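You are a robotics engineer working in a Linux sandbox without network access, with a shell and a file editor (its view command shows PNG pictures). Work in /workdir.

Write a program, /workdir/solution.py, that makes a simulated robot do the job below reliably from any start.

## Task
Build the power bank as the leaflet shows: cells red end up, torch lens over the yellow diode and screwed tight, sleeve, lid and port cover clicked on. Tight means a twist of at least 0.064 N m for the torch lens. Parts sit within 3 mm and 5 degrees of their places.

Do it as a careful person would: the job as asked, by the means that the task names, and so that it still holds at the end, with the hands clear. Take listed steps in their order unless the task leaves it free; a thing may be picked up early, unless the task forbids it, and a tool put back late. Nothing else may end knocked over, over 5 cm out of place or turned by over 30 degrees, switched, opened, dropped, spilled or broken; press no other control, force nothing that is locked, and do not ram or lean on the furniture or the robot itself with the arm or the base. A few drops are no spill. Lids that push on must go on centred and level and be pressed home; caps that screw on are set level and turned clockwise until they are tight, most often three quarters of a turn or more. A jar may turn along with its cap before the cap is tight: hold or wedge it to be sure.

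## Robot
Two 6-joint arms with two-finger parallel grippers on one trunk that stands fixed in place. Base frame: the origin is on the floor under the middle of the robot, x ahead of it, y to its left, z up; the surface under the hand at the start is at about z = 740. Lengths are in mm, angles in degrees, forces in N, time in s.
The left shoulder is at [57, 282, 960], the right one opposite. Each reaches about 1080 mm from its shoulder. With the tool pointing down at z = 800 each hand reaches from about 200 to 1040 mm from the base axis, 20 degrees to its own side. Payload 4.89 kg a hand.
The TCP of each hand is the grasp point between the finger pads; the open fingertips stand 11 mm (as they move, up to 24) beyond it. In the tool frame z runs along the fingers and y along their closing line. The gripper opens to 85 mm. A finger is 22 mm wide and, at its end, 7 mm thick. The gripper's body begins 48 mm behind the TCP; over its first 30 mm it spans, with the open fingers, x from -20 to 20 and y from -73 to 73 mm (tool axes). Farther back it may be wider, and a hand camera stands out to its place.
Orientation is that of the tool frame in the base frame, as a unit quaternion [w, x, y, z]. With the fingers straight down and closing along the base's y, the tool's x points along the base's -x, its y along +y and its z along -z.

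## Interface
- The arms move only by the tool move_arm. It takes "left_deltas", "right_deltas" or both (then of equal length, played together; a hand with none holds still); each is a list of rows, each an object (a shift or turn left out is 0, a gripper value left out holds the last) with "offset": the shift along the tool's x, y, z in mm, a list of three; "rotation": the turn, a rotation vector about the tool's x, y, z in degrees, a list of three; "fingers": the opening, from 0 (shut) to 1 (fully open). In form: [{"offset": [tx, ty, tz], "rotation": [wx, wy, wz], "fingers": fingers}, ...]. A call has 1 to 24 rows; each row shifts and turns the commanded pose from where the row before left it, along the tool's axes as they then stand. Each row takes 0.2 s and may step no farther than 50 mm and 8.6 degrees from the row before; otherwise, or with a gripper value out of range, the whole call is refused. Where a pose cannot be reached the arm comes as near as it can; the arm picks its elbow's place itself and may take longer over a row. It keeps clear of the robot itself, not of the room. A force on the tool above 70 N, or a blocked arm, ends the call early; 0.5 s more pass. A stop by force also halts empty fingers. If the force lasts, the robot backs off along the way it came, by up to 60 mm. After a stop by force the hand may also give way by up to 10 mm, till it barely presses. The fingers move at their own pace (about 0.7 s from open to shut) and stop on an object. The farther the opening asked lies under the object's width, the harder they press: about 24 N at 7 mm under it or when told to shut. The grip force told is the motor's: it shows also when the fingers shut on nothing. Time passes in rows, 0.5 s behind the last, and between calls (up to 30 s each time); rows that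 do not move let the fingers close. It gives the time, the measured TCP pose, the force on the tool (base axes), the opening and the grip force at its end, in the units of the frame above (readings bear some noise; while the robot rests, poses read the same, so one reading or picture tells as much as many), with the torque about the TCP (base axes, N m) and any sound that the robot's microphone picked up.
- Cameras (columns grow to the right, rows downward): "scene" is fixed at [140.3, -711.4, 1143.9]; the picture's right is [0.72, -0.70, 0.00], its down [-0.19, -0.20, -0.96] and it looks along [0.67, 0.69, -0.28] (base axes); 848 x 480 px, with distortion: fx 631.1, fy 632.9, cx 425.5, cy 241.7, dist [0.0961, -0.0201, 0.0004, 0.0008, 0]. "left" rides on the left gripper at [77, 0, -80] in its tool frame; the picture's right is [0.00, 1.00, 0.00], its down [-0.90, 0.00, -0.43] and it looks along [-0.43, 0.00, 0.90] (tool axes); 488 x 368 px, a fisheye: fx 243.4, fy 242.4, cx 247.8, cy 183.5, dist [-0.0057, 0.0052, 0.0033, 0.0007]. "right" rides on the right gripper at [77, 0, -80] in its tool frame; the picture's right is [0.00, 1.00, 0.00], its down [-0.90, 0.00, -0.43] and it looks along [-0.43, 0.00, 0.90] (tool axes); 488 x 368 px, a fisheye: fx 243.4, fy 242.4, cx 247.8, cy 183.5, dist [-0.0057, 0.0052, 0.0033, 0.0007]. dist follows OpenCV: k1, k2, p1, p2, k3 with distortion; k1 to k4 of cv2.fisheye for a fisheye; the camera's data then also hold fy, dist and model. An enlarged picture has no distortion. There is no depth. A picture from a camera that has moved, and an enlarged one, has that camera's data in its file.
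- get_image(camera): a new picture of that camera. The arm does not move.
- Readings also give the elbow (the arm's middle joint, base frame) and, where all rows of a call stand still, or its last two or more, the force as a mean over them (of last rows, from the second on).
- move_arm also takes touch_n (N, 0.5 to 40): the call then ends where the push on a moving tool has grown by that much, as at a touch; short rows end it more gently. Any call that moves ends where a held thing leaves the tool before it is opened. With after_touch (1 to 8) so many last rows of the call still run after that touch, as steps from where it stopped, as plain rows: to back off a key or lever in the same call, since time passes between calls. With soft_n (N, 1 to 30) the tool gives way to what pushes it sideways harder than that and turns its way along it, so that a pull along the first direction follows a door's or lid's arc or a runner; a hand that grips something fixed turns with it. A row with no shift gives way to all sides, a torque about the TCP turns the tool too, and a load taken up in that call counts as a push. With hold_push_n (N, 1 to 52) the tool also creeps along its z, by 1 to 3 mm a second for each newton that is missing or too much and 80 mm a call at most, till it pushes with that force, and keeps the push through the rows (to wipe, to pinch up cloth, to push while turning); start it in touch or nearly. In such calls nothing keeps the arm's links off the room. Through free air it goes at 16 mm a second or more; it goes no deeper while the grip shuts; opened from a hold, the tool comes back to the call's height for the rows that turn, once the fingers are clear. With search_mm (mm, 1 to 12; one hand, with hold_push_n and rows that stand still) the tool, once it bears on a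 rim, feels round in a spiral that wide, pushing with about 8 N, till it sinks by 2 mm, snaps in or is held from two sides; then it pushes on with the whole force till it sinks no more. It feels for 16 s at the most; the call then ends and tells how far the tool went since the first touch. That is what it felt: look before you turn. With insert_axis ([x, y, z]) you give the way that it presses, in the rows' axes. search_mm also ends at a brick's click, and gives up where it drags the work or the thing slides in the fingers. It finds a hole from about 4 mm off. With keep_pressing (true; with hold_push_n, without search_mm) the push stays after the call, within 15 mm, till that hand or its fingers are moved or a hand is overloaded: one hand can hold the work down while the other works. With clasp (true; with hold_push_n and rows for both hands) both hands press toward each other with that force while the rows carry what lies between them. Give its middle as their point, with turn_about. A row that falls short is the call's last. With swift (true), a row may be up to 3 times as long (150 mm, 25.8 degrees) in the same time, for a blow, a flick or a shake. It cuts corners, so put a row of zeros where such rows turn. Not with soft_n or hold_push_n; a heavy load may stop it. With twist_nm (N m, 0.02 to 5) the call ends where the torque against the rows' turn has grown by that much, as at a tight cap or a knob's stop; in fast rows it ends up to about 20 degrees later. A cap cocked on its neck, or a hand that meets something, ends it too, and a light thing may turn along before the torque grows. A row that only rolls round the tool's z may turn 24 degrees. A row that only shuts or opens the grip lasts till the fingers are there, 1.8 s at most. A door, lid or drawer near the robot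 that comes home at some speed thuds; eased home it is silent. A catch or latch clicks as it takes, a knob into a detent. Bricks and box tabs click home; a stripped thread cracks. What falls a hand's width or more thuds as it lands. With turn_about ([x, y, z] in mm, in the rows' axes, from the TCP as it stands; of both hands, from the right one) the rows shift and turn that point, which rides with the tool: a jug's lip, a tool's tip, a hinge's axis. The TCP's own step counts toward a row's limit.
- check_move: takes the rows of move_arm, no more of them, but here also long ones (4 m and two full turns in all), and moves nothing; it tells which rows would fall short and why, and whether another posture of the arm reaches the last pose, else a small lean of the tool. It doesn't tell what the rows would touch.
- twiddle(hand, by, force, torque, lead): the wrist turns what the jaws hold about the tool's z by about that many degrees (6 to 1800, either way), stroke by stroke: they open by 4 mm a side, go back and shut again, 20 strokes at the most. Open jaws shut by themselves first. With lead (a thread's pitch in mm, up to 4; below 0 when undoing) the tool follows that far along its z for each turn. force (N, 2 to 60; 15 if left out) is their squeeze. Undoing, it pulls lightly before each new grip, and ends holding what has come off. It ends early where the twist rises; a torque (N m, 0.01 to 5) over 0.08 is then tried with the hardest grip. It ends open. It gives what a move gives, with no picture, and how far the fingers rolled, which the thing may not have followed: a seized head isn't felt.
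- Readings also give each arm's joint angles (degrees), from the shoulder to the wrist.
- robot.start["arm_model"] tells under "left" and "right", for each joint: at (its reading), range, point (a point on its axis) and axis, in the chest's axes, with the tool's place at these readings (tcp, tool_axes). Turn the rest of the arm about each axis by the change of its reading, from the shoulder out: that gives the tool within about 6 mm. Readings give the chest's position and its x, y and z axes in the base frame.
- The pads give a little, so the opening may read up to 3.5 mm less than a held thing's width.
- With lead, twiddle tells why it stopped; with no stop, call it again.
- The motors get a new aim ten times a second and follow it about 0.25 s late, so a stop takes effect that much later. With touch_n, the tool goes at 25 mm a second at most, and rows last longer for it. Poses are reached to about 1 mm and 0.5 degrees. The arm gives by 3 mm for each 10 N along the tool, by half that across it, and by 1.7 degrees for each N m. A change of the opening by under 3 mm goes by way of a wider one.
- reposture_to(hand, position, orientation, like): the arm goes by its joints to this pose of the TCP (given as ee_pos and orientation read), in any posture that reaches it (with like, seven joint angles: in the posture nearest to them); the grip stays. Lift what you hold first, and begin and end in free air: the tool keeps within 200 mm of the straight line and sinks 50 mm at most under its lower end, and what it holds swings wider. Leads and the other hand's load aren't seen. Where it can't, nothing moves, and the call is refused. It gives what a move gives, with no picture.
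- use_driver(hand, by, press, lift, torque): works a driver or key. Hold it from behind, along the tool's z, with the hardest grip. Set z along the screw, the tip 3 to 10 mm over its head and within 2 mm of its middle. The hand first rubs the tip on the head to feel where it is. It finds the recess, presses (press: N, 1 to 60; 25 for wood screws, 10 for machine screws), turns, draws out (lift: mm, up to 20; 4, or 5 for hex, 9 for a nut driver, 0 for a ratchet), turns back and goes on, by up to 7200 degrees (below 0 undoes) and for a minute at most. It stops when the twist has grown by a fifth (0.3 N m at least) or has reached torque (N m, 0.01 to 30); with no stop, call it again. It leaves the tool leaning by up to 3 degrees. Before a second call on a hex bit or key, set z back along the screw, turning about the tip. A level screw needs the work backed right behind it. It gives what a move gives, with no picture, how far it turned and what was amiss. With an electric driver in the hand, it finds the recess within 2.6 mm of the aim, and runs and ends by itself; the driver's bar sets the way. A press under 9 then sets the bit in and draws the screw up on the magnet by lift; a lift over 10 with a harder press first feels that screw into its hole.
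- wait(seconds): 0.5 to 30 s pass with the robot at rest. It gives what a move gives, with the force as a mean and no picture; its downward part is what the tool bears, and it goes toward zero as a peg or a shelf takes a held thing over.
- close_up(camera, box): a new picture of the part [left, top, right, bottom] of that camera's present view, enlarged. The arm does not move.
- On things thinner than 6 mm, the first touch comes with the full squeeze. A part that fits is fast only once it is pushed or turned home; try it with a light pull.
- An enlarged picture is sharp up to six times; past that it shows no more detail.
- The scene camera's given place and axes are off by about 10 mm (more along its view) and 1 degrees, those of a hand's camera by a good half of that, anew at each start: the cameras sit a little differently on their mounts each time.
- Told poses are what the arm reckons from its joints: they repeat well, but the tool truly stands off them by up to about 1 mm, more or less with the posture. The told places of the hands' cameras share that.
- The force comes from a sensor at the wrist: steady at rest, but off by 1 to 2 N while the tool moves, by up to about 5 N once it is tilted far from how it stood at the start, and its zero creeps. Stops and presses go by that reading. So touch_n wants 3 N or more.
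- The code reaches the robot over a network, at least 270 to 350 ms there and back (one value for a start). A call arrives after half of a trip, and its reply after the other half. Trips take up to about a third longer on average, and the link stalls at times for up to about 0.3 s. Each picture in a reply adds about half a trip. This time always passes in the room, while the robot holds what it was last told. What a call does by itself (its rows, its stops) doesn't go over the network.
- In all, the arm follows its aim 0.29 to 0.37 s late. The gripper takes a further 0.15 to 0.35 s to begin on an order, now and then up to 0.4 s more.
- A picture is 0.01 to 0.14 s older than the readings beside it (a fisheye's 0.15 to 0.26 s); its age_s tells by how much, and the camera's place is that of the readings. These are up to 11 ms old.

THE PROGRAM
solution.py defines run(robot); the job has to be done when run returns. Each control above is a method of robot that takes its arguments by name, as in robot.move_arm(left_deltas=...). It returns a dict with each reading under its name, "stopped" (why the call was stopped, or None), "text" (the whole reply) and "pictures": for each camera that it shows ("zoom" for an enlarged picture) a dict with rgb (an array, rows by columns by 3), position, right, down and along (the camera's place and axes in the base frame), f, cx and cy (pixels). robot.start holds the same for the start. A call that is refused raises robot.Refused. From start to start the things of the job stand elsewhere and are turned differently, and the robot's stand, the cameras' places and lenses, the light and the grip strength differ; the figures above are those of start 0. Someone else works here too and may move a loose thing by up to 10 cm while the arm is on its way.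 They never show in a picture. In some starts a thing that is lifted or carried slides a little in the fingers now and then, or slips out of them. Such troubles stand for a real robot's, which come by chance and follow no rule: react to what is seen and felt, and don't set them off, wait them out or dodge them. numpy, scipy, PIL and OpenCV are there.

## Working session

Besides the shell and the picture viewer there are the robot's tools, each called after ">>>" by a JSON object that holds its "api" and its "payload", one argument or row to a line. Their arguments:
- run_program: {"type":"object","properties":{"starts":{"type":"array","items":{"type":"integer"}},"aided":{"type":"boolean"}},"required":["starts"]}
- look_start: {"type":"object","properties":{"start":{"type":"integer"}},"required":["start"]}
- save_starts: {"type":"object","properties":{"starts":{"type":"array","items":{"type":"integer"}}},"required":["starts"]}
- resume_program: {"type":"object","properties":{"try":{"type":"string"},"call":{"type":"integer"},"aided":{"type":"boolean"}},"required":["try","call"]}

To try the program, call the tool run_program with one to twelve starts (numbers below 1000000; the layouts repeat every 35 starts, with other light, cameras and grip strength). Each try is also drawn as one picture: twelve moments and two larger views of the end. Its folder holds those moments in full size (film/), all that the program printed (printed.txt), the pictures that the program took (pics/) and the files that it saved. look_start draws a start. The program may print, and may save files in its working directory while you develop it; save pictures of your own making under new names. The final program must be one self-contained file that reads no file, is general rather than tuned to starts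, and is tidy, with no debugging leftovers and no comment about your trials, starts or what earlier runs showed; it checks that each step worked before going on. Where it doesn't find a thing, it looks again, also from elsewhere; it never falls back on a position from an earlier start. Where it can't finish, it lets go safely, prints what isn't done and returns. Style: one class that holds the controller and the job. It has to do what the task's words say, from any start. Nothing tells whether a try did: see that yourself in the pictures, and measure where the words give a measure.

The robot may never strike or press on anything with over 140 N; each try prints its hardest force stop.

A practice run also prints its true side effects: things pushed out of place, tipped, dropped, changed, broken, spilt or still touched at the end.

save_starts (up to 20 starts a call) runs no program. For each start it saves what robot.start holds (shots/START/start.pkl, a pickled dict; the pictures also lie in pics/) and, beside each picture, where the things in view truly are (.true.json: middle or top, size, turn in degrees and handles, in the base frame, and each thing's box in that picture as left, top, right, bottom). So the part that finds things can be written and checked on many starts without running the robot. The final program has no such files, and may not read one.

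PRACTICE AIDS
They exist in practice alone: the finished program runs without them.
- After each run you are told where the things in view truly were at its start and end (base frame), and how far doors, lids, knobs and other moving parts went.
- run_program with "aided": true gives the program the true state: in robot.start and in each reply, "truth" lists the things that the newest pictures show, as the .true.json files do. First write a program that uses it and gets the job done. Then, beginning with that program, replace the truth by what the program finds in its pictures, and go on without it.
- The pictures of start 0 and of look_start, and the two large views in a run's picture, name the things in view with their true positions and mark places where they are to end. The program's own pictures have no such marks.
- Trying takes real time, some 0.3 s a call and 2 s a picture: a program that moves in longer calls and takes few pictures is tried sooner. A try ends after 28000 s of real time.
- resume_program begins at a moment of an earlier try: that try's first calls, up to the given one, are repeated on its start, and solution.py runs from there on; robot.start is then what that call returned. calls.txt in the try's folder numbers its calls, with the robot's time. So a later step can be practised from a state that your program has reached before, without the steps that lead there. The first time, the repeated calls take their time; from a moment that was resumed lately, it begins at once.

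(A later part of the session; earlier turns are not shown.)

```bash
cd /workdir; cat src/c_*; cat src/d_*
```

```text
# Matching edge models to pictures

def make_view(picture, mount, blockers):
    """A close-up with the camera's corrected pose and the solids that may block its sight."""
    left, _, right = np.linalg.svd(np.array([picture["right"], picture["down"], picture["along"]]).T)
    camera = frame(picture["position"], left @ right) @ mount
    image = cv2.GaussianBlur(picture["rgb"].astype(np.float32), (0, 0), 0.8)
    return Record(image=image, camera=camera, f=picture["f"], centre=(picture["cx"], picture["cy"]), blockers=blockers)


def pixels(view, points):
    seen = carried(inv(view.camera), points)
    return view.centre + view.f * seen[..., :2] / np.maximum(seen[..., 2:], 1.0)


def framed(view, points):
    spots = pixels(view, points)
    return ((spots > 3) & (spots < np.array(view.image.shape[1::-1]) - 4)).all(-1)


def colours_at(view, points, image=None):
    spots = pixels(view, points).astype(np.float32)
    if not spots.size:
        return np.zeros(points.shape)
    return cv2.remap(view.image if image is None else image, spots, None, cv2.INTER_LINEAR,
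                     borderMode=cv2.BORDER_REPLICATE)


def facing_edges(view, model, pose):
    """The model's edges as the camera would see them; normals lie across the line of sight."""
    points, tangents, faces, backs, colours, radii, weights, plays, purities = np.split(
        moved(pose, model.edges), [3, 6, 9, 12, 15, 16, 17, 18], axis=1)
    sight = view.camera[:3, 3] - points
    shows = ((faces * sight).sum(1) >= 0) & ((backs * sight).sum(1) <= 0)
    normals = unit(np.cross(tangents, sight))
    return Record(points=(points + radii * normals)[shows], tangents=tangents[shows], normals=normals[shows],
                  colours=colours[shows], weights=weights[shows, 0], plays=plays[shows, 0], purities=purities[shows, 0],
                  pixel=norm(sight[shows], axis=1) / view.f)


def find_edges(view, model, pose, reach, blockers):
    """How far from each edge of the model, along its normal, the picture shows that edge."""
    seen = facing_edges(view, model, pose)
    blockers = np.vstack([blockers, view.blockers, posed(pose, model.solids)])
    seen.visible = framed(view, seen.points) & ~hidden(seen.points + 0.5 * pose[:3, 2], view.camera[:3, 3], blockers)
    reach = np.maximum(reach, 2 * seen.pixel)[:, None]
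    offsets = np.linspace(-1, 1, 33) * reach
    track = seen.points[:, None] + offsets[..., None] * seen.normals[:, None]

    def contrast(direction, beside=0.0):
        step = (seen.pixel[:, None] * direction)[:, None]
        change = colours_at(view, track + beside - step) - colours_at(view, track + beside + step)
        return (change * seen.colours[:, None]).sum(2)

    along = (seen.pixel[:, None] * seen.tangents)[:, None]
    across = (contrast(seen.normals, along) + contrast(seen.normals, -along)) / 2
    peaks = (across[:, 1:-1] >= across[:, :-2]) & (across[:, 1:-1] > across[:, 2:])
    best = 1 + np.argmax(peaks * across[:, 1:-1] * np.exp(-np.linspace(-1, 1, 31) ** 2), 1)
    rows = np.arange(len(best))
    before, peak, after = (across[rows, best + k] for k in (-1, 0, 1))
    between = np.clip((before - after) / np.minimum(before - 2 * peak + after, -1e-6) / 2, -1, 1)
    seen.offsets = offsets[rows, best] + between * reach[:, 0] / 16
    inside = colours_at(view, (track[rows, best] - 2 * seen.pixel[:, None] * seen.normals)[:, None])[:, 0] + 1
    pure = (inside * seen.colours).sum(1) >= seen.purities * (inside * abs(seen.colours)).sum(1) - 0.01
    seen.found = (seen.visible & pure & peaks[rows, best - 1] & (peak > 3)
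                  & (abs(contrast(seen.tangents)[rows, best]) < 0.7 * peak))
    return seen


def robust_step(slopes, offsets, scale, spread, drift):
    """The change that best removes the offsets, given how far each unknown is expected to drift."""
    change = np.zeros(len(spread))
    noise = 0.15 * np.sqrt(max(len(offsets), 20) / 20)
    for _ in range(5):
        weights = 1 / (1 + ((offsets - slopes @ change) / scale) ** 2) / noise ** 2
        change = np.linalg.solve(slopes.T * weights @ slopes + np.diag(spread ** -2.0),
                                 slopes.T * weights @ offsets - drift / spread ** 2)
    return change


def edge_slopes(seen, pose):
    """How each found edge moves along its normal as everything shifts and turns about the pose."""
    normals, points = seen.normals[seen.found] @ pose[:3, :3], carried(inv(pose), seen.points[seen.found])
    return np.c_[normals, np.radians(np.cross(points, normals))]


def fit_model(views, model, pose, spread, others, mount_spread=None, reaches=(3, 2, 1.5, 1, 0.7, 0.7), least=0.4):
    """Refines a pose, and on request the camera's mount.

    The score is the share of the visible edges that agree; at least the given share of all edges counts as visible.
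    """
    spread = np.r_[spread, [1e-4] * 6 if mount_spread is None else mount_spread]
    drift, mount = np.zeros(12), np.eye(4)
    for reach in reaches:
        slopes, offsets, agreeing, visible, facing = [], [], 0, 0, 0
        for view in views:
            view = Record(**{**vars(view), "camera": view.camera @ mount})
            seen = find_edges(view, model, pose, reach, others)
            slopes.append(np.c_[edge_slopes(seen, pose), -edge_slopes(seen, view.camera)])
            offsets.append(seen.offsets[seen.found])
            agreeing += seen.weights @ (seen.found & (abs(seen.offsets) < seen.plays + 0.6 * seen.pixel))
            visible += seen.weights @ seen.visible
            facing += seen.weights.sum()
        change = robust_step(np.vstack(slopes), np.concatenate(offsets), reach / 3, spread, drift)
        pose, mount, drift = pose @ nudge(change[:6]), mount @ nudge(change[6:]), drift + change
    return Record(pose=pose, mount=mount, score=agreeing / max(visible, least * facing, 1), visible=visible / max(facing, 1))


def merit(fit):
    return fit.score * (2 + fit.visible)


def propose(view, model, guess, radius, yaws, count):
    """Poses within a radius of the guess, in its plane, at which the picture resembles the model."""
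    size = norm(model.edges[:, :2], axis=1).max() + 3
    step = (0.7 if size < 30 else 1.5) * (1.4 if radius > 100 else 1)
    plane = guess @ rigid(z=model.height)
    half, span = int(size / step) + 1, int(radius / step)
    ticks = np.arange(-half - span, half + span + 1) * step
    ground = carried(plane, np.dstack([*np.meshgrid(ticks, ticks), np.zeros((len(ticks),) * 2)]))
    blur = 0.4 * step * view.f / norm(view.camera[:3, 3] - plane[:3, 3])
    flat = colours_at(view, ground, cv2.GaussianBlur(view.image, (0, 0), blur))
    inside = framed(view, ground)[..., None]
    fields, scores, eye = {}, [], carried(inv(plane), view.camera[:3, 3])
    for yaw in yaws:
        seen = facing_edges(view, model, guess @ rigid(yaw=yaw))
        points, tangents = carried(inv(plane), seen.points), seen.tangents @ plane[:3, :3]
        level = (abs(points[:, 2]) < model.relief) & (seen.weights > 0)
        points = points + (eye - points) * (points[:, 2:] / (points[:, 2:] - eye[2]))
        cells = np.clip(np.round(points[:, :2] / step).astype(int) + half, 0, 2 * half)
        score = np.zeros((2 * span + 1,) * 2, np.float32)
        for colour in map(tuple, np.unique(seen.colours[level], axis=0)):
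            if colour not in fields:
                slope = np.dstack(np.gradient(flat @ colour)[::-1]) * inside
                slope /= np.hypot(norm(slope, axis=2, keepdims=True), 3)
                fields[colour] = cv2.GaussianBlur(slope.astype(np.float32), (0, 0), 0.7)
            mine = level & (seen.colours == colour).all(1)
            template = np.zeros((2 * half + 1, 2 * half + 1, 2), np.float32)
            np.add.at(template, (cells[mine, 1], cells[mine, 0]), np.c_[-tangents[mine, 1], tangents[mine, 0]])
            score += cv2.matchTemplate(fields[colour], template, cv2.TM_CCORR) / level.sum()
        scores.append(score)
    best = np.max(scores, 0)
    rows, columns = np.nonzero((best >= cv2.dilate(best, np.ones((9, 9)))) & (best > 0.2))
    return [guess @ rigid((columns[k] - span) * step, (rows[k] - span) * step,
                          yaw=yaws[np.argmax([score[rows[k], columns[k]] for score in scores])])
            for k in np.argsort(-best[rows, columns])[:count]]



def size_of(kind):
    return norm(kind.solids[:, 12:15].max(0))


def middle_of(kind, pose):
    return carried(pose, kind.height / 2 * UP)


def resting(kind, turn):
    """The pose over the ground of a part that is turned that way and touches it."""
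    x, y, _ = middle_of(kind, turn)
    return shifted(turn, (-x, -y, -lowest(posed(turn, kind.solids))))


def swung(kind, pose, turn):
    """The pose turned about the part's middle."""
    return pose @ rigid(z=kind.height / 2) @ nudge([0, 0, 0, *turn]) @ rigid(z=-kind.height / 2)


def fit_freely(views, kind, model, pose, others, reaches):
    spread = [15, 15, 15, 20, 20, 20 if kind.period else 0.001]
    fit = fit_model(views, model, pose, spread, others, reaches=reaches)
    fit.model, fit.merit = model, merit(fit) * (0.9 if model is kind.all_round else 1)
    return fit


def glimpses(view, kind, grounds, radius, others):
    """How a part that may lie any way up on one of the grounds fits a picture."""
    turns = [(0, 50, 0), (0, 90, 0), (0, 180, 0)] + ([(50, 0, 0), (90, 0, 0)] if kind.period else [])
    ways = [(look, (0, 0, 0)) for look in kind.looks] + [(kind.all_round, turn) for turn in turns if kind.all_round]
    leans = [(0, 0, 0)] + ([(0, 22, 0), (0, -22, 0), (22, 0, 0), (-22, 0, 0)] if size_of(kind) > 40 else [])
    core, fits = grown(kind.solids, -min(kind.height / 4, 4)), []
    for (model, turn), ground in itertools.product(ways, grounds):
        rest = resting(kind, nudge([0, 0, 0, *turn]))
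        flat, yaws, swings = model, np.arange(0, kind.period or 1, 5), leans
        if any(turn):
            flat = Record(edges=moved(rest, model.edges), height=1.5 * middle_of(kind, rest)[2], relief=100)
            yaws, swings = np.arange(0, 360, 6), leans + [(0, 0, 180)]
        proposed = [pose @ rest for pose in propose(view, flat, ground, radius, yaws, 30)]
        free = [pose for pose in proposed if clearance(posed(shifted(pose, 8 * UP), core), others) > -3]
        fits += [fit_freely([view], kind, model, swung(kind, pose, swing @ rest[:3, :3]), others, (7, 5, 3, 2, 1.5, 1))
                 for pose in free[:4 if size_of(kind) > 40 else 10] for swing in swings]
    return fits


def likeliest(kind, fits, count, others):
    """The best fits that differ from each other and do not lie inside other things."""
    chosen = []
    for fit in sorted(fits, key=lambda fit: -fit.merit):
        new = all(norm(middle_of(kind, fit.pose) - middle_of(kind, other.pose)) > 6
                  or slant(fit.pose[:3, 2], other.pose[:3, 2]) > 15 for other in chosen)
        if len(chosen) < count and new and clearance(posed(fit.pose, kind.solids), others) > -7:
            chosen.append(fit)
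    return chosen
# The hand and the arm

WRIST_TO_TCP, WRIST_LINK, SIDE_OFFSET, FULL_STRETCH = 242.0, 100.0, 134.0, 817.0
PALM = slab(40, 146, -100, -48)
HAND_BODY = np.vstack([PALM, post(76, -150, -88), block((-54, -20), (-20, 20), (-115, -72)),
                       block((38, 101), (-15, 15), (-112, -74)), post(92, -295, -150)])


def finger_length(opening):
    """How far the fingertips stand beyond the TCP."""
    return np.interp(opening, [0, 18, 36, 46, 60, 85], [24.1, 24.4, 23.2, 21.7, 19.1, 11.1])


def finger_solids(opening, closing_to=85.0):
    tip, inner = finger_length(min(opening, closing_to)), min(opening, closing_to) / 2
    sections = ((11, 8, tip - 10, tip), (11, 13, tip - 37, tip - 10), (20, 30, -48, tip - 36))
    return np.vstack([block((-x, x), (side * inner, side * (opening / 2 + thickness)), (back, front))
                      for side in (-1, 1) for x, thickness, back, front in sections])


def hand_solids(opening, closing_to=85.0):
    return np.vstack([finger_solids(opening, closing_to), HAND_BODY])


def posture(arm, pose):
    """The stretch that is left, the turn of the last joint and the wrist's height over the shoulder."""
    wrist = pose[:3, 3] - WRIST_TO_TCP * pose[:3, 2] - arm.base
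    azimuth = np.arctan2(wrist[1], wrist[0]) + arm.side * np.arcsin(SIDE_OFFSET / np.hypot(wrist[0], wrist[1]))
    outward = np.array([np.cos(azimuth), np.sin(azimuth), 0])
    link = unit((pose[:3, 2] @ outward) * UP - pose[2, 2] * outward)
    joint = wrist - WRIST_LINK * link
    return Record(slack=FULL_STRETCH - np.hypot(joint @ outward, joint[2]), outward=outward,
                  roll=np.degrees(np.arctan2(-pose[:3, 1] @ link, -pose[:3, 0] @ link)), height=min(wrist[2], joint[2]))


def within_reach(arm, pose, slack=4.0):
    """The pose, drawn towards the shoulder as far as the arm needs."""
    for _ in range(5):
        joints = posture(arm, pose)
        if joints.slack > slack - 0.1:
            break
        pose = shifted(pose, (joints.slack - slack) * joints.outward)
    return pose


def between(arm, start, end):
    """Poses from start to end that keep the last joint within its range."""
    rolls = np.array([posture(arm, start).roll, posture(arm, end).roll])
    first, last = start @ rigid(yaw=rolls[0]), end @ rigid(yaw=rolls[1])
    shift, turn = end[:3, 3] - start[:3, 3], turn_between(first, last)
    count = 1 + int(max(norm(shift) / 40, (norm(turn) + abs(rolls[1] - rolls[0])) / 8))
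    return [shifted(first, t * shift) @ nudge(np.r_[0, 0, 0, t * turn]) @ rigid(yaw=-rolls @ (1 - t, t))
            for t in np.linspace(0, 1, count + 1)]


def column(arm, pose, rise):
    """Poses that lead from above down to a pose, without moving along the fingers' closing line."""
    way = unit(UP - pose[2, 1] * pose[:3, 1])
    return [within_reach(arm, shifted(pose, way * height), 2)
            for height in np.linspace(rise, 0, 2 + int(max(rise, 0) / 25))]


def rows_through(start, route, step):
    """The rows of move_arm for a route of poses and finger openings, and the pose after each row."""
    rows, reached = [], []
    for end in route:
        if np.isscalar(end):
            rows.append({"fingers": min(end / 85, 1.0)})
            reached.append(start)
            continue
        shift, turn = end[:3, 3] - start[:3, 3], turn_between(start, end)
        count = 1 + int(max(norm(shift) / (step + 0.01), norm(turn) / 8.4))
        for k in range(count):
            before, after = (shifted(start, shift * t) @ nudge(np.r_[0, 0, 0, turn * t])
                             for t in (k / count, (k + 1) / count))
            rows.append({"offset": (shift @ before[:3, :3] / count).tolist(), "rotation": (turn / count).tolist()})
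            reached.append(after)
        start = end
    return rows, reached
```

```bash
cd /workdir; cat src/e_*
```

```text
# The job

def grip(width, top, tips, span=0.0, fitting=(-1, -1), x=0.0, yaws=(0,)):
    """A way to take a part: between faces that far apart and that high, up to span beside their middle.

    tips are the heights of the fingertips, in order of preference. fitting is the hand's greatest tilt and
    shift for fitting the part; without it the grip only serves to move the part.
    """
    return Record(width=width, top=top, tips=tips, span=span, fitting=fitting, x=x, yaws=yaws)


GRIPS = {"minus plate": [grip(42.8, 2, (-2.5, 0.4), 42, (24, 30))],
         "deep holder": [grip(46, 30, (14, 20), 45, (24, 30))],
         "cell": [grip(18, 65, (49,), fitting=(24, 0))],
         "shallow holder": [grip(46, 11.5, (3, 5.5, 7.5), 45, (24, 30))],
         "plus plate": [grip(42.8, 2, (-2.5, 0.4), 42, (24, 30))],
         "circuit board": [grip(36, 1.6, (-2.5, 0.4), 42, (24, 30))],
         "sleeve": [grip(52, 74, (54,), 45, (16, 15))],
         "lid": [grip(52, 14, (6.5, 1), 45, (16, 15))],
         "torch lens": [grip(25, 14, (3,), fitting=(0, 0))],
         "port cover": [grip(12, 14, (4.2,), fitting=(16, 0)), grip(24, 14, (4.2,), yaws=(90,))]}


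def step(name, on, z, lead, x=0.0, y=0.0, yaw=0.0, ledge=-np.inf, falls=False, clicks=0.0, pull=0.0):
    """A part's place over the mat, centred on the part that it goes on.

    lead is how far it slides in, ledge how high over that place the fingertips have to stop,
    falls whether it drops the rest of the way, clicks the hardest push for its catch, and pull
    how far the hand pulls to try that catch.
    """
    return Record(name=name, on=KINDS[on] if isinstance(on, str) else on, offset=rigid(x, y, z, yaw),
                  lead=lead, ledge=ledge, falls=falls, clicks=clicks, pull=pull)


STEPS = [step("minus plate", "jig", 4, 0, ledge=7.5, falls=True),
         step("deep holder", "jig", 6, 4),
         *[step("cell", deep_holder(BORES[count:]), 6, 12, x, y, ledge=67, falls=True) for count, (x, y) in enumerate(BORES)],
         step("shallow holder", "cell pack", 61.5, 9.5),
         step("plus plate", "shallow holder", 73, 6, ledge=0),
         step("circuit board", "plus plate", 75, 4, ledge=0),
         step("sleeve", "circuit board", 10, 68, clicks=20, pull=3.5),
         step("lid", "sleeve", 79.5, 5, clicks=24, pull=3.5),
         step("torch lens", "lid", 93.5, 7, NECK),
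         step("port cover", "lid", 93.5, 3, PORTS, yaw=90, clicks=11)]
LEVELS = {"jig": 0.0, "cell pack": 6.0, **{step.name: step.offset[2, 3] for step in STEPS}}
FEELING = [(0, 0), (1, 0), (-1, 0), (0, 1), (0, -1), (1.5, 1.5), (-1.5, 1.5), (-1.5, -1.5), (1.5, -1.5)]
THREAD_LENGTH, THREAD_PITCH = 2.8, 1.0

# The bench around the jig, with x away from the robot and z from the mat up

TABLE_HEIGHT, MAT = 740.0, Record(xs=(-158, 116), ys=(-364, 350), thickness=8.0)
FLOOR = np.vstack([block((-500, 600), (-900, 900), (-60, -MAT.thickness)), block(MAT.xs, MAT.ys, (-30, 0))])
RACKS = np.vstack([slab(30, 212, 0, 20, x, 216) for x in (-120, -60)])
LEAFLET = posed(rigid(156, 33, -MAT.thickness, pitch=-50.5), block((0, 345), (-212, 212), (-6, 0)))
FURNITURE = np.vstack([LEAFLET, block((165, 375), (-179, 245), (-8, 0)), block((115, 119), (-358, -282), (0, 57)),
                       block((-220, 30), (-700, -389), (-8, 44)), block((-195, 5), (-680, -415), (0, 140)),
                       block((25, 310), (-700, -398), (-8, 15)),
                       block((-120, 180), (366, 600), (-8, 44)), block((-95, 155), (395, 580), (0, 110))])
SEARCH_ROUNDS = [[(x, y) for y in (-290, -100) for x in (-185, 25)] + [(x, y) for y in (90, 280) for x in (-185, 25)],
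                 [(x, y) for y in (-320, -170, 0, 170, 300) for x in (-90, 140)],
                 [(x, y) for y in (-380, -200, 0, 200, 380) for x in (-280, -100, 80, 230)]]
PUT_DOWN_SPOTS = [(x, y) for x in (-235, -300) for y in (0, 130, -130, 260, -260)]

CRUISE_HEIGHT = 82.0
GOOD_SCORE = 0.75
LENS_TORQUE = 0.095
ATTEMPTS = 8


def same_poses(kind, pose):
    """All poses in which a part would look the same."""
    return [pose @ rigid(yaw=yaw) for yaw in range(0, 360, kind.period or 15)]


def nearest(poses, wanted):
    return max(poses, key=lambda pose: np.trace(pose[:3, :3].T @ wanted[:3, :3]))


def misfit(kind, pose, place):
    """How far, at the worst, a part's middle line stands beside and above its place, and how it is turned."""
    error = inv(place) @ nearest(same_poses(kind, pose), place)
    half = kind.solids[:, 12:14].max(0)
    corners = np.array([(x * half[0], y * half[1], 0) for x in (-1, 1) for y in (-1, 1)])
    return Record(beside=norm(carried(error, kind.height / 2 * UP)[:2]), above=abs(carried(error, corners)[:, 2]).max(),
                  turn=norm(turn_between(np.eye(4), error)) if kind.period else slant(error[:3, 2]))


def grasps(kind, fitting):
    """Poses of the tool in a part's frame for fitting it or for only moving it, the handiest first.

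    A hand that leans reaches farther; the part then settles square between the fingers.
    """
    found = []
    for grip in GRIPS[kind.name]:
        steepest, farthest = grip.fitting if fitting else (48, grip.span)
        shifts = np.linspace(-grip.span, grip.span, 7) if grip.span else [0]
        yaws = [yaw + half for yaw in grip.yaws for half in ((0, 180) if kind.period == 360 else (0,))]
        for tilt, lean, shift, (rank, tip), spare, yaw in itertools.product(
                range(-48, 49, 8), (0,) if fitting else (0, -7, 7), shifts, enumerate(grip.tips), (16, 8), yaws):
            sag = (grip.width + spare + 16) / 2 * np.sin(np.radians(abs(lean)))
            if abs(tilt) > steepest or abs(shift) > farthest or lean and (not kind.period or tip + 1.7 * sag > grip.top - 3):
                continue
            middle = rigid(grip.x, 0, tip + sag + 11 * np.sin(np.radians(abs(tilt))), yaw) @ rigid(shift) @ FINGERS_DOWN
            hand = rigid(pitch=tilt) @ rigid(z=-finger_length(grip.width))
            cost = abs(tilt) / 2.5 + 1.5 * abs(lean) + abs(shift) / 4 + (shift / 15) ** 2 + 3 * rank + (16 - spare) / 2
            found.append(Record(tool=middle @ nudge([0, 0, 0, lean, 0, 0]) @ hand, hold=inv(middle @ hand),
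                                width=grip.width, opening=grip.width + spare, cost=cost))
    return sorted(found, key=lambda grasp: grasp.cost)
```

```bash
cd /workdir; sed -n 1,290p src/f_*
```

```text
class PowerBankBuilder:
    """Moves the arms, keeps track of the parts and builds the power bank.

    InterruptedError ends one attempt at a step; RuntimeError ends the job.
    """

    def __init__(self, robot):
        self.robot, self.reading = robot, robot.start
        self.arms = [self.make_arm(name, side) for name, side in (("right", -1), ("left", 1))]
        self.bench = rigid(z=TABLE_HEIGHT + MAT.thickness)
        self.fixtures = posed(self.bench, FLOOR)
        self.parts, self.sounds = [], []
        self.jig = self.stack = self.stack_view = self.last_seen = None
        self.steps_done = 0

    def make_arm(self, name, side):
        picture = self.reading["pictures"][name]
        arm = Record(name=name, side=side, mount=np.eye(4), load=None, tare=np.zeros(3), lens=picture,
                     base=np.add(self.reading["chest position"], self.reading["arm_model"][name]["point"][0]))
        arm.aim = self.tool_pose(arm)
        arm.camera = inv(arm.aim) @ frame(picture["position"], np.array([picture[k] for k in ("right", "down", "along")]).T)
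        arm.home = rigid(*(arm.base + (400, -20 * side, 60))) @ FINGERS_DOWN
        return arm

    # Readings and motion

    def call(self, control, **arguments):
        self.reading = getattr(self.robot, control)(**arguments)
        self.sounds.append(str(self.reading.get("heard", "")))

    def latched(self, since):
        """Whether the last sound of a catch since that call was its taking."""
        return re.findall("snap|pop", " ".join(self.sounds[since:]))[-1:] == ["snap"]

    def tool_pose(self, arm):
        w, x, y, z = self.reading[f"{arm.name}_orientation"]
        return frame(self.reading[f"{arm.name}_ee_pos"], Rotation.from_quat([x, y, z, w]).as_matrix())

    def opening(self, arm):
        return self.reading[f"{arm.name}_grip_width"]

    def force(self, arm):
        return self.reading[f"{arm.name}_wrist_force"] - arm.tare

    def twist(self, arm):
        return self.reading[f"{arm.name}_ft_torque"][2]

    def move(self, arm, route, step=45.0, rest=1, **options):
        """Follows a route and rests at its end; tells whether nothing stopped the hand."""
        rows, reached = rows_through(arm.aim, route, step)
        rows += [{"offset": [0, 0, 0]}] * rest
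        track = np.array([arm.aim, *reached])
        for first in range(0, len(rows), 24):
            self.call("move_arm", **{f"{arm.name}_deltas": rows[first:first + 24]}, **options)
            stopped = self.reading["stopped"] or any("out of reach" in key for key in self.reading)
            if stopped:
                break
        actual = self.tool_pose(arm)
        if not stopped:
            arm.aim = track[-1]
            if options or rest < 3 and abs(self.force(arm)[2]) < 3:
                error = np.r_[0.3 * (inv(arm.aim) @ actual)[:3, 3], 0.2 * turn_between(arm.aim, actual)]
                arm.aim = arm.aim @ nudge(error)
        elif "as was asked" in self.reading["text"]:
            row = np.argmin(norm((track[1:, :3, 3] + track[:-1, :3, 3]) / 2 - actual[:3, 3], axis=1))
            way = unit(track[row + 1, :3, 3] - track[row, :3, 3])
            arm.aim = shifted(track[row + 1], way * (way @ (actual[:3, 3] - track[row + 1, :3, 3])))
        else:
            arm.aim = actual
        self.check_load(arm)
        return not stopped

    def grip(self, arm, opening):
        self.call("move_arm", **{f"{arm.name}_deltas": [{"fingers": min(opening / 85, 1.0)}]})

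    def check_load(self, arm):
        part = arm.load
        if part and self.opening(arm) < part.width - 3:
            part.pose, arm.load = self.tool_pose(arm) @ part.hold, None
            self.lose(part, "left the fingers")

    def obstacles(self, without=None):
        held = [arm.load for arm in self.arms] + [without]
        return np.vstack([self.fixtures] + [posed(part.pose, part.kind.solids) for part in self.parts
                                            if not any(part is other for other in held)])

    def moving_solids(self, arm, opening=None):
        openings = [self.opening(arm), opening or self.opening(arm)]
        hand = hand_solids(max(openings), min(openings))
        return np.vstack([hand, posed(arm.load.hold, arm.load.kind.solids)]) if arm.load else hand

    def aloft(self, arm, pose, moving):
        """The pose, raised until the moving solids are at cruising height and clear of everything."""
        obstacles = self.obstacles()
        pose = shifted(pose, UP * max(0, self.bench[2, 3] + CRUISE_HEIGHT - lowest(posed(pose, moving))))
        for _ in range(80):
            if clearance(posed(within_reach(arm, pose), moving), obstacles) > 12:
                break
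            pose = shifted(pose, 4 * UP)
        return within_reach(arm, pose)

    def travel(self, arm, pose, opening=None):
        """Rises, sets the fingers and goes over everything to a pose, or to the nearest free one above it."""
        for other in self.arms:
            if other is not arm and pose is not arm.home and norm(other.aim[:3, 3] - other.home[:3, 3]) > 30:
                self.travel(other, other.home)
        moving = self.moving_solids(arm, opening)
        way_up = column(arm, arm.aim, self.aloft(arm, arm.aim, moving)[2, 3] - arm.aim[2, 3])[-2::-1]
        fingers = [opening] if opening and abs(opening - self.opening(arm)) > 2 else []
        crossing = [self.aloft(arm, passed, moving) for passed in between(arm, way_up[-1], self.aloft(arm, pose, moving))]
        order = np.arange(len(crossing))
        heights = np.array([passed[2, 3] for passed in crossing])
        rises = (heights - 15 * np.maximum(abs(order[:, None] - order) - 1, 0)).max(1) - heights
        ramps = [within_reach(arm, shifted(passed, rise * UP)) for passed, rise in zip(crossing, rises)]
        if not self.move(arm, way_up + fingers + ramps + crossing[-1:]):
            raise InterruptedError(f"the {arm.name} arm was stopped on its way")

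    def lower(self, arm, pose, step=5.0, touch=5.0, near=2.0):
        """Feels its way down to a pose; tells whether it came that near before it bore on something."""
        for _ in range(8):
            if self.move(arm, column(arm, pose, max(arm.aim[2, 3] - pose[2, 3], 0)), step, rest=0, touch_n=touch):
                return True
            touched = self.tool_pose(arm)[2, 3]
            if touched < pose[2, 3] + near:
                return True
            self.move(arm, [shifted(arm.aim, -2.5 * UP)], rest=2)
            if touched - self.tool_pose(arm)[2, 3] < 1.2:
                break
        self.ease(arm, 2)
        return False

    def ease(self, arm, pull=0.0):
        """Takes the push off the tool, or pulls it up by some millimetres."""
        self.move(arm, [shifted(arm.aim, UP * (self.tool_pose(arm)[2, 3] - arm.aim[2, 3] + pull))], step=2, rest=3)

    # Looking

    def look(self, arm, point, radius):
        """A close-up of the room within a radius of a point."""
        tool, lens = self.tool_pose(arm), arm.lens
        ray = carried(inv(tool @ arm.camera), point)
        middle = (lens["cx"], lens["cy"]) + lens["f"] * np.arccos(unit(ray)[2]) * unit(ray[:2])
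        size, half = np.array(lens["rgb"].shape[1::-1]), max(lens["f"] * np.arctan(radius / norm(ray)), 32)
        middle = np.clip(middle, half / 2, size - half / 2)
        box = np.r_[np.maximum(middle - half, 0), np.minimum(middle + half, size)]
        picture = self.robot.close_up(camera=arm.name, box=[int(edge) for edge in box])["pictures"]["zoom"]
        view = make_view(picture, arm.mount, posed(tool, np.vstack([finger_solids(self.opening(arm)), PALM])))
        view.arm, view.tool = arm, tool
        return view

    def visit(self, arm, point, distance, radius, turn=0.0, tilt=-5.0, ahead=20.0):
        """Brings the camera to that distance from a point, which it sees that far ahead of the tool's axis."""
        axes = rigid(yaw=heading(point - arm.base) + turn) @ FINGERS_DOWN @ rigid(pitch=tilt)
        sight = distance * rigid(pitch=-ahead)[:3, 2]
        self.travel(arm, shifted(axes, point - carried(axes, arm.camera[:3, 3] + sight)), 85)
        return self.look(arm, point, radius)

    def nearest_arm(self, point):
        return min(self.arms, key=lambda arm: norm(point - arm.base))

    def ground(self, point):
        x, y, _ = carried(inv(self.bench), point)
        on_mat = MAT.xs[0] < x < MAT.xs[1] and MAT.ys[0] < y < MAT.ys[1]
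        return self.bench[2, 3] - (0 if on_mat else MAT.thickness)

    def settle(self, view, kind, model, pose, others):
        """Fits a loose part; one that is about level on the table, the mat or its strips is put there exactly."""
        small = not kind.period or size_of(kind) < 30
        lean, spin = 0.1 if small else 5, 1 if kind.period else 0.001
        pose = fit_model([view], model, pose, [10, 10, 1, 0.1, 0.1, 10 * spin], others, reaches=(5, 4)).pose
        fit = fit_model([view], model, pose, [10, 10, 2 if small else 6, lean, lean, 10 * spin], others)
        top, ground = carried(fit.pose, kind.height * UP), self.ground(fit.pose[:3, 3])
        level = min([ground, ground + 8] if kind.height < 3 else [ground], key=lambda z: abs(z - fit.pose[2, 3]))
        if abs(level - fit.pose[2, 3]) > (12 if small else 5) or slant(fit.pose[:3, 2]) > 7:
            return fit
        sight = view.camera[:3, 3] - top
        x, y, _ = top + sight * (level + kind.height - top[2]) / sight[2]
        resting = fit_model([view], model, rigid(x, y, level, heading(fit.pose[:3, 0])),
                            [3, 3, 0.1 if small else 0.5, 0.05, 0.05, 3 * spin], others, reaches=(1.5, 1, 0.7))
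        return resting if resting.score > fit.score - (0.2 if small else 0.1) else fit

    def detect(self, view, kind, guess, radius, others, count=3):
        """Loose parts of a kind that a picture shows near the guess, the surest first."""
        fits = [self.settle(view, kind, model, pose, others) for model in kind.looks
                for pose in propose(view, model, guess, radius, np.arange(0, kind.period or 1, 4), count)]
        return sorted((fit for fit in fits if fit.score > GOOD_SCORE), key=merit, reverse=True)

    def measure(self, view, kind, guess, spread, others, radius=6, least=0.4):
        """The pose of a part that is known to be near the guess, or None if the picture does not show it there."""
        spread = np.multiply(spread, [1, 1, 1, 1, 1, 1 if kind.period else 0.001])
        fits = [fit_model([view], model, pose, spread, others, least=least) for model in kind.looks
                for pose in [guess, *propose(view, model, guess, radius, (-4, 0, 4) if kind.period else (0,), 1)]]
        best = max(fits, key=merit)
        return best.pose if best.score > GOOD_SCORE else None

    def find_jig(self):
        arm, kind = self.arms[0], KINDS["jig"]
        for x, y in itertools.product((880, 760, 1000), (-40, 130, -210)):
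            guess = rigid(x, y, self.bench[2, 3])
            view = self.visit(arm, guess[:3, 3], 380, 200)
            for fit in self.detect(view, kind, guess, 160, NOTHING):
                self.jig = Record(kind=kind, pose=fit.pose, fitted=True)
                self.parts.append(self.jig)
                return
        raise RuntimeError("the jig was not found")

    def calibrate(self, arm):
        """Finds how the camera really sits on the hand from several views of the jig."""
        jig, model = self.jig, self.jig.kind.looks[0]
        sides = ((0, 0, 25), (45, 15, 38), (80, -12, 15), (20, -25, 5), (-45, 15, 38), (-80, -12, 15), (-20, -25, 5))
        views = [self.visit(arm, jig.pose[:3, 3], 210, 90, *side) for side in sides]
        sightings = []
        for view in views:
            sight = unit(jig.pose[:3, 3] - view.camera[:3, 3])
            for depth in (0, 8, -8):
                pose = self.measure(view, jig.kind, shifted(jig.pose, depth * sight), [10, 10, 10, 2, 2, 3], NOTHING, 30)
                if pose is not None:
                    sightings.append((view, pose))
                    break
        if len(sightings) < 4:
            raise RuntimeError(f"the {arm.name} camera does not see the jig")
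        corners = np.array([(x, y, 0) for x in (-65, 65) for y in (-33, 33)])
        start = rigid(*jig.pose[:2, 3], self.bench[2, 3], heading(jig.pose[:3, 0]))

        def mismatch(change):
            true = carried(start @ nudge(change[:6]), corners)
            gaps = [carried(view.camera @ nudge(change[6:]) @ inv(view.camera) @ pose, corners) - true for view, pose in sightings]
            return np.r_[np.ravel(gaps), change / (20, 20, 0.3, 0.01, 0.01, 5, 8, 8, 8, 1, 1, 1)]

        change = least_squares(mismatch, np.zeros(12)).x
        for view in views:
            view.camera = view.camera @ nudge(change[6:])
        fit = fit_model(views, model, start @ nudge(change[:6]), [5, 5, 0.3, 0.05, 0.05, 2], NOTHING,
                        [5, 5, 5, 1, 1, 1], reaches=(3, 2, 1.5, 1, 1, 0.7, 0.7, 0.7))
        if fit.score < GOOD_SCORE:
            raise RuntimeError(f"the {arm.name} camera could not be calibrated")
        arm.mount = arm.mount @ nudge(change[6:]) @ fit.mount
        self.bench = rigid(*fit.pose[:2, 3], self.bench[2, 3], heading(fit.pose[:3, 0]) % 180 - 90)
        self.stack = jig.pose = self.bench @ rigid(yaw=-90)
        self.fixtures = posed(self.bench, np.vstack([FLOOR, RACKS, FURNITURE]))

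    def missing(self, name):
        return sum(step.name == name for step in STEPS) - sum(part.kind.name == name for part in self.parts)

    def forget(self, part):
        self.parts = [other for other in self.parts if other is not part]

    def add_sightings(self, views):
        """Takes up those of the missing parts that the views show, the large ones first."""
        for kind in sorted((KINDS[name] for name in GRIPS if self.missing(name)), key=size_of, reverse=True):
            others = self.obstacles()
            fits = [fit for view in views
                    for fit in self.detect(view, kind, view.middle, 160, others, 14 if kind.name == "cell" else 3)]
            for fit in sorted(fits, key=merit, reverse=True):
                taken = np.vstack([posed(self.bench, np.vstack([FLOOR, FURNITURE]))] + [posed(p.pose, p.kind.solids) for p in self.parts])
                if self.missing(kind.name) and clearance(posed(fit.pose, kind.solids), taken) > -0.8 * min(kind.height, 6):
                    self.parts.append(Record(kind=kind, pose=fit.pose, fitted=False))

    def survey(self, near=None):
        """Looks over the bench, round by round and each time from other sides, until no part is missing."""
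        local = [] if near is None else [[carried(inv(self.bench), near)[:2]]] * 3
        for number, points in enumerate(local + SEARCH_ROUNDS):
            if not any(self.missing(name) for name in GRIPS):
                return
            views = []
            for x, y in points:
                middle = self.bench @ rigid(x, y)
                arm = self.nearest_arm(middle[:3, 3])
                views.append(self.visit(arm, middle[:3, 3], 330, 165, turn=(0, 50, -50)[number % 3]))
                views[-1].middle = middle
            self.add_sightings(views)

    # Planning

    def easiest(self, arm, tools, solids, obstacles, like, rise, spare):
        """The cost and the pose of that tool pose to which the arm comes down most easily.

        Its last way, so high, has to be straight, with that much stretch to spare.
        """
        ranked, best = [], (np.inf, None)
        for tool in tools:
            joints = posture(arm, tool)
            slack = min(joints.slack, posture(arm, shifted(tool, rise * UP)).slack)
            if slack >= spare and abs(joints.roll) < 160 and joints.height > -60 and slant(-tool[:3, 2]) < 55:
                rolling = abs(joints.roll) + (0 if like is None else abs(joints.roll - posture(arm, like).roll))
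                ranked.append((rolling / 60 + max(15 - slack, 0) / 5 + norm(tool[:3, 3] - arm.base) / 100, tool))
        for cost, tool in sorted(ranked, key=lambda entry: entry[0]):
            if cost < best[0]:
                gap = min(clearance(posed(pose, solids), obstacles, 8) for pose in column(arm, tool, 75))
                cost += 3 * max(3 - gap, 0) + (8 - gap) / 3 if gap > 0.2 else np.inf
```

```bash
cd /workdir; sed -n 290,560p src/f_*
```

```text
                cost += 3 * max(3 - gap, 0) + (8 - gap) / 3 if gap > 0.2 else np.inf
                best = (cost, tool) if cost < best[0] else best
        return best

    def way_to_pick(self, arm, part, grasp, poses, like=None, spare=2):
        solids = hand_solids(grasp.opening, grasp.width)
        return self.easiest(arm, [pose @ grasp.tool for pose in poses], solids, self.obstacles(part), like, 20, spare)

    def way_to_place(self, arm, part, hold, places, spare=2):
        rise = 5 + max(step.lead for step in STEPS if step.name == part.kind.name)
        return self.easiest(arm, [place @ inv(hold) for place in places], HAND_BODY, self.obstacles(part), arm.aim, rise, spare)

    def plan(self, part, places, fitting):
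        """The handiest arm and grasp to bring a part to one of the places, or None."""
        best, poses = Record(cost=np.inf), same_poses(part.kind, part.pose)
        for grasp, arm in itertools.product(grasps(part.kind, fitting), self.arms):
            cost = grasp.cost + 2 * (not self.stack_view or self.stack_view.arm is not arm)
            if cost + 12 < best.cost and self.way_to_pick(arm, part, grasp, poses, None, 4)[1] is not None:
                place_cost, place = self.way_to_place(arm, part, grasp.hold, places, 6)
                if cost + place_cost + 6 < best.cost:
                    pick_cost, pick = self.way_to_pick(arm, part, grasp, poses, place, 4)
                    if cost + place_cost + pick_cost < best.cost:
                        best = Record(cost=cost + place_cost + pick_cost, part=part, arm=arm, grasp=grasp, pick=pick, place=place)
        return best if best.cost < np.inf else None

    def free_places(self, part):
        """Where a part can be stood on the table with room for the fingers around it."""
        others = np.vstack([posed(other.pose, other.kind.solids) for other in self.parts if other is not part])
        spots = [self.bench @ rigid(x, y, -MAT.thickness) for x, y in PUT_DOWN_SPOTS]
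        return [spot @ rigid(yaw=yaw) for spot in spots for yaw in range(0, 360, 30)
                if clearance(posed(spot, post(2 * size_of(part.kind) + 30, 0, 80)), others) > 0]

    # Handling

    def pick(self, plan):
        """Looks at the part once more from above and takes it."""
        arm, part, grasp = plan.arm, plan.part, plan.grasp
        kind, width = part.kind, grasp.width
        self.travel(arm, plan.pick, grasp.opening)
        view = self.look(arm, carried(part.pose, kind.height / 2 * UP), size_of(kind) + 18)
        fits = self.detect(view, kind, part.pose, 12, self.obstacles(part), 2)
        if not fits:
            self.lose(part, "was not where it had been seen")
        part.pose = nearest(same_poses(kind, fits[0].pose), plan.pick @ inv(grasp.tool))
        _, tool = self.way_to_pick(arm, part, grasp, [part.pose])
        if tool is None:
            raise InterruptedError(f"the {kind.name} needs another grasp")
        if not self.lower(arm, tool):
            self.lose(part, "could not be reached")
        self.grip(arm, 0)
        if abs(self.opening(arm) - width) > 3:
            self.let_go(arm, max(grasp.opening, self.opening(arm) + 8))
            self.lose(part, "was not caught")
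        arm.load, part.hold, part.width = part, grasp.hold, width

    def lose(self, part, reason):
        self.forget(part)
        self.last_seen = part.pose[:3, 3]
        raise InterruptedError(f"the {part.kind.name} {reason}")

    def let_go(self, arm, opening):
        if arm.load:
            arm.load.pose, arm.load = self.tool_pose(arm) @ arm.load.hold, None
        self.move(arm, [opening, *column(arm, arm.aim, 30)[:1]], step=10, rest=0)

    def measure_hold(self, arm):
        """Looks how the part lies in the fingers; tells whether it could be seen."""
        part, tool = arm.load, self.tool_pose(arm)
        guess, others = tool @ part.hold, self.obstacles()
        view = self.look(arm, carried(guess, part.kind.height / 2 * UP), size_of(part.kind) + 12)
        spread = [3, 0.5, 1, 0.5, 3, 1] if size_of(part.kind) > 30 else [3, 0.5, 0.3, 0.3, 0.3, 1]
        pose = self.measure(view, part.kind, guess, spread, others, 10, 0.2)
        if pose is not None:
            part.hold = inv(tool) @ pose
        return pose is not None

    def put_aside(self, arm):
        """Stands the held part on a free place of the table."""
        part = arm.load
        places = self.free_places(part)
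        _, tool = self.way_to_place(arm, part, part.hold, places)
        if tool is None:
            raise RuntimeError(f"there is no room to put the {part.kind.name} down")
        place = tool @ part.hold
        self.travel(arm, tool)
        self.measure_hold(arm)
        tool = place @ inv(part.hold)
        self.lower(arm, shifted(tool, 10 * UP))
        self.lower(arm, shifted(tool, -4 * UP), 1.5, 3, near=30)
        self.let_go(arm, part.width + 14)
        part.pose = place

    def sight_stack(self, step, plan):
        """Measures the part that the next one goes on, with the hand turned as it will be for fitting it."""
        arm, kind, view = plan.arm, step.on, self.stack_view
        guess = self.stack @ rigid(z=LEVELS[kind.name])
        top = carried(guess, kind.height * UP)
        fresh = view and view.arm is arm and norm(turn_between(view.tool, plan.place)) < 45
        for turn in (None, 40, -40):
            if turn:
                view = self.visit(arm, top, 190, 85, turn)
            elif not fresh:
                self.travel(arm, shifted(plan.place, 60 * UP), 85)
                view = self.stack_view = self.look(arm, top, 85)
            pose = self.measure(view, kind, guess, [2, 2, 0.7, 0.3, 0.3, 1], grown(self.obstacles(), -1), 4)
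            if pose is not None:
                self.stack = rigid(*pose[:2, 3], self.bench[2, 3], heading(pose[:3, 0]))
                return
        self.stack_view = None
        raise InterruptedError(f"the {kind.name} was not seen in its place")

    def insert(self, arm, step, place):
        """Slides the held part into its place, feeling around where it catches."""
        part = arm.load
        if not self.measure_hold(arm):
            raise InterruptedError(f"the {step.name} was not seen in the fingers")
        _, tool = self.way_to_place(arm, part, part.hold, [place])
        if tool is None:
            raise InterruptedError(f"the {step.name} lies badly in the fingers")
        tips = lowest(posed(tool, finger_solids(self.opening(arm))))
        tool = shifted(tool, UP * max(place[2, 3] + step.ledge - tips, 0))
        entry = shifted(tool, UP * (step.lead + 3))
        self.move(arm, column(arm, entry, max(arm.aim[2, 3] - entry[2, 3], 0)), step=15, rest=3)
        arm.tare = arm.tare + self.force(arm)
        beyond = 0 if step.falls else 3
        play = 2 + (THREAD_LENGTH if step.name == "torch lens" else 3 if step.clicks else 0)
        for x, y in FEELING:
            if self.lower(arm, shifted(tool, (x, y, -beyond)), 3 if step.lead > 20 else 2, 3, beyond + play):
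                return
        raise InterruptedError(f"the {step.name} did not go in")

    def click_home(self, arm, step, since):
        """Presses until the catch takes, giving way sideways, and tries it with a light pull."""
        for _ in range(20):
            force = self.force(arm)
            if self.latched(since) and force[2] > 2 or force[2] > step.clicks:
                break
            self.move(arm, [shifted(arm.aim, (0.1 * force[0], 0.1 * force[1], -1.5))], rest=3)
        holds = self.latched(since)
        if step.pull:
            self.ease(arm)
            resting = arm.aim
            self.ease(arm, step.pull)
            holds = self.force(arm)[2] < -3
            self.move(arm, [resting], step=2, rest=2)
        if not holds:
            raise InterruptedError(f"the {step.name} did not click")

    def screw_on(self, arm):
        """Runs the lens down its thread and tightens it to the measured twist."""
        part, rolled = arm.load, 0.0
        part.pose, arm.load = self.tool_pose(arm) @ part.hold, None
        for _ in range(5):
            self.call("twiddle", hand=arm.name, by=500, torque=0.08, lead=THREAD_PITCH, force=8)
            rolled += self.reading["fingers rolled"]
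            if self.reading["stopped"]:
                break
        arm.aim = self.tool_pose(arm)
        self.move(arm, [arm.aim @ rigid(yaw=-60 - posture(arm, arm.aim).roll)], rest=6)
        slack = self.twist(arm)
        self.grip(arm, part.width - 5.5)
        twists = []
        for _ in range(30):
            self.move(arm, [arm.aim @ rigid(yaw=3)], rest=5)
            twists.append(self.twist(arm) - slack)
            if min(twists[-2:]) > LENS_TORQUE:
                return
        self.let_go(arm, 40)
        raise InterruptedError("the torch lens did not get tight")

    def confirm(self, arm, step, part, place):
        """Looks whether the part sits in its place."""
        kind, top = part.kind, carried(self.stack, (place[2, 3] - self.stack[2, 3] + part.kind.height) * UP)
        self.travel(arm, shifted(arm.aim, 35 * UP), 85)
        view = self.stack_view = self.look(arm, top, 85)
        for turn in (40, -40, None):
            pose = self.measure(view, kind, place, [2, 2, 2, 2, 2, 2] if kind.period else [2, 2, 0.5, 0.1, 0.1, 1], grown(self.obstacles(part), -1))
            if pose is not None:
                error = misfit(kind, pose, place)
                part.pose = pose
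                if error.beside < 2.7 and error.above < 2.7 and error.turn < 4:
                    part.fitted = True
                    return
            if turn:
                view = self.visit(arm, top, 190, 85, turn)
        if pose is None:
            self.lose(part, "was not seen in its place")
        raise InterruptedError(f"the {step.name} does not sit right")

    # The job

    def attempt(self, step):
        kind = KINDS[step.name]
        loose = [part for part in self.parts if part.kind is kind and not part.fitted]
        if not loose:
            raise RuntimeError(f"the {step.name} was not found")
        loose.sort(key=lambda part: norm(part.pose[:3, 3] - self.stack[:3, 3]))
        places = same_poses(kind, self.stack @ step.offset)
        plan = next(filter(None, (self.plan(part, places, True) for part in loose)), None)
        if not plan:
            plan = next(filter(None, (self.plan(part, self.free_places(part), False) for part in loose)), None)
            if not plan:
                raise RuntimeError(f"the {step.name} cannot be gripped where it lies")
            self.pick(plan)
            self.put_aside(plan.arm)
            return False
        arm, part = plan.arm, plan.part
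        self.sight_stack(step, plan)
        self.pick(plan)
        place = nearest(same_poses(kind, self.stack @ step.offset), plan.place @ part.hold)
        self.travel(arm, place @ inv(part.hold))
        since, self.stack_view = len(self.sounds), None
        self.insert(arm, step, place)
        if step.clicks:
            self.click_home(arm, step, since)
        if step.name == "torch lens":
            self.screw_on(arm)
        self.let_go(arm, part.width + 12)
        part.pose = place
        self.confirm(arm, step, part, place)
        return True

    def carry_out(self, step):
        for _ in range(ATTEMPTS):
            try:
                for arm in self.arms:
                    if arm.load:
                        self.put_aside(arm)
                self.survey(self.last_seen)
                if self.attempt(step):
                    return
            except InterruptedError as trouble:
                print(f"Trying again: {trouble}.")
        raise RuntimeError(f"the {step.name} could not be fitted")

    def prepare(self):
        for arm in self.arms:
            self.travel(arm, arm.home)
        self.find_jig()
        for arm in self.arms:
            self.calibrate(arm)

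    def withdraw(self):
        for arm in self.arms:
            if arm.load:
                self.put_aside(arm)
        for arm in self.arms:
            self.travel(arm, arm.home)

    def build(self):
        try:
            if self.stack is None:
                self.prepare()
            for step in STEPS[self.steps_done:]:
                self.carry_out(step)
                self.steps_done += 1
            print("The power bank is built.")
        except (RuntimeError, InterruptedError) as trouble:
            print(f"Stopped: {trouble}. Not done: {', '.join(step.name for step in STEPS[self.steps_done:])}.")
        self.withdraw()


def run(robot):
    PowerBankBuilder(robot).build()
```

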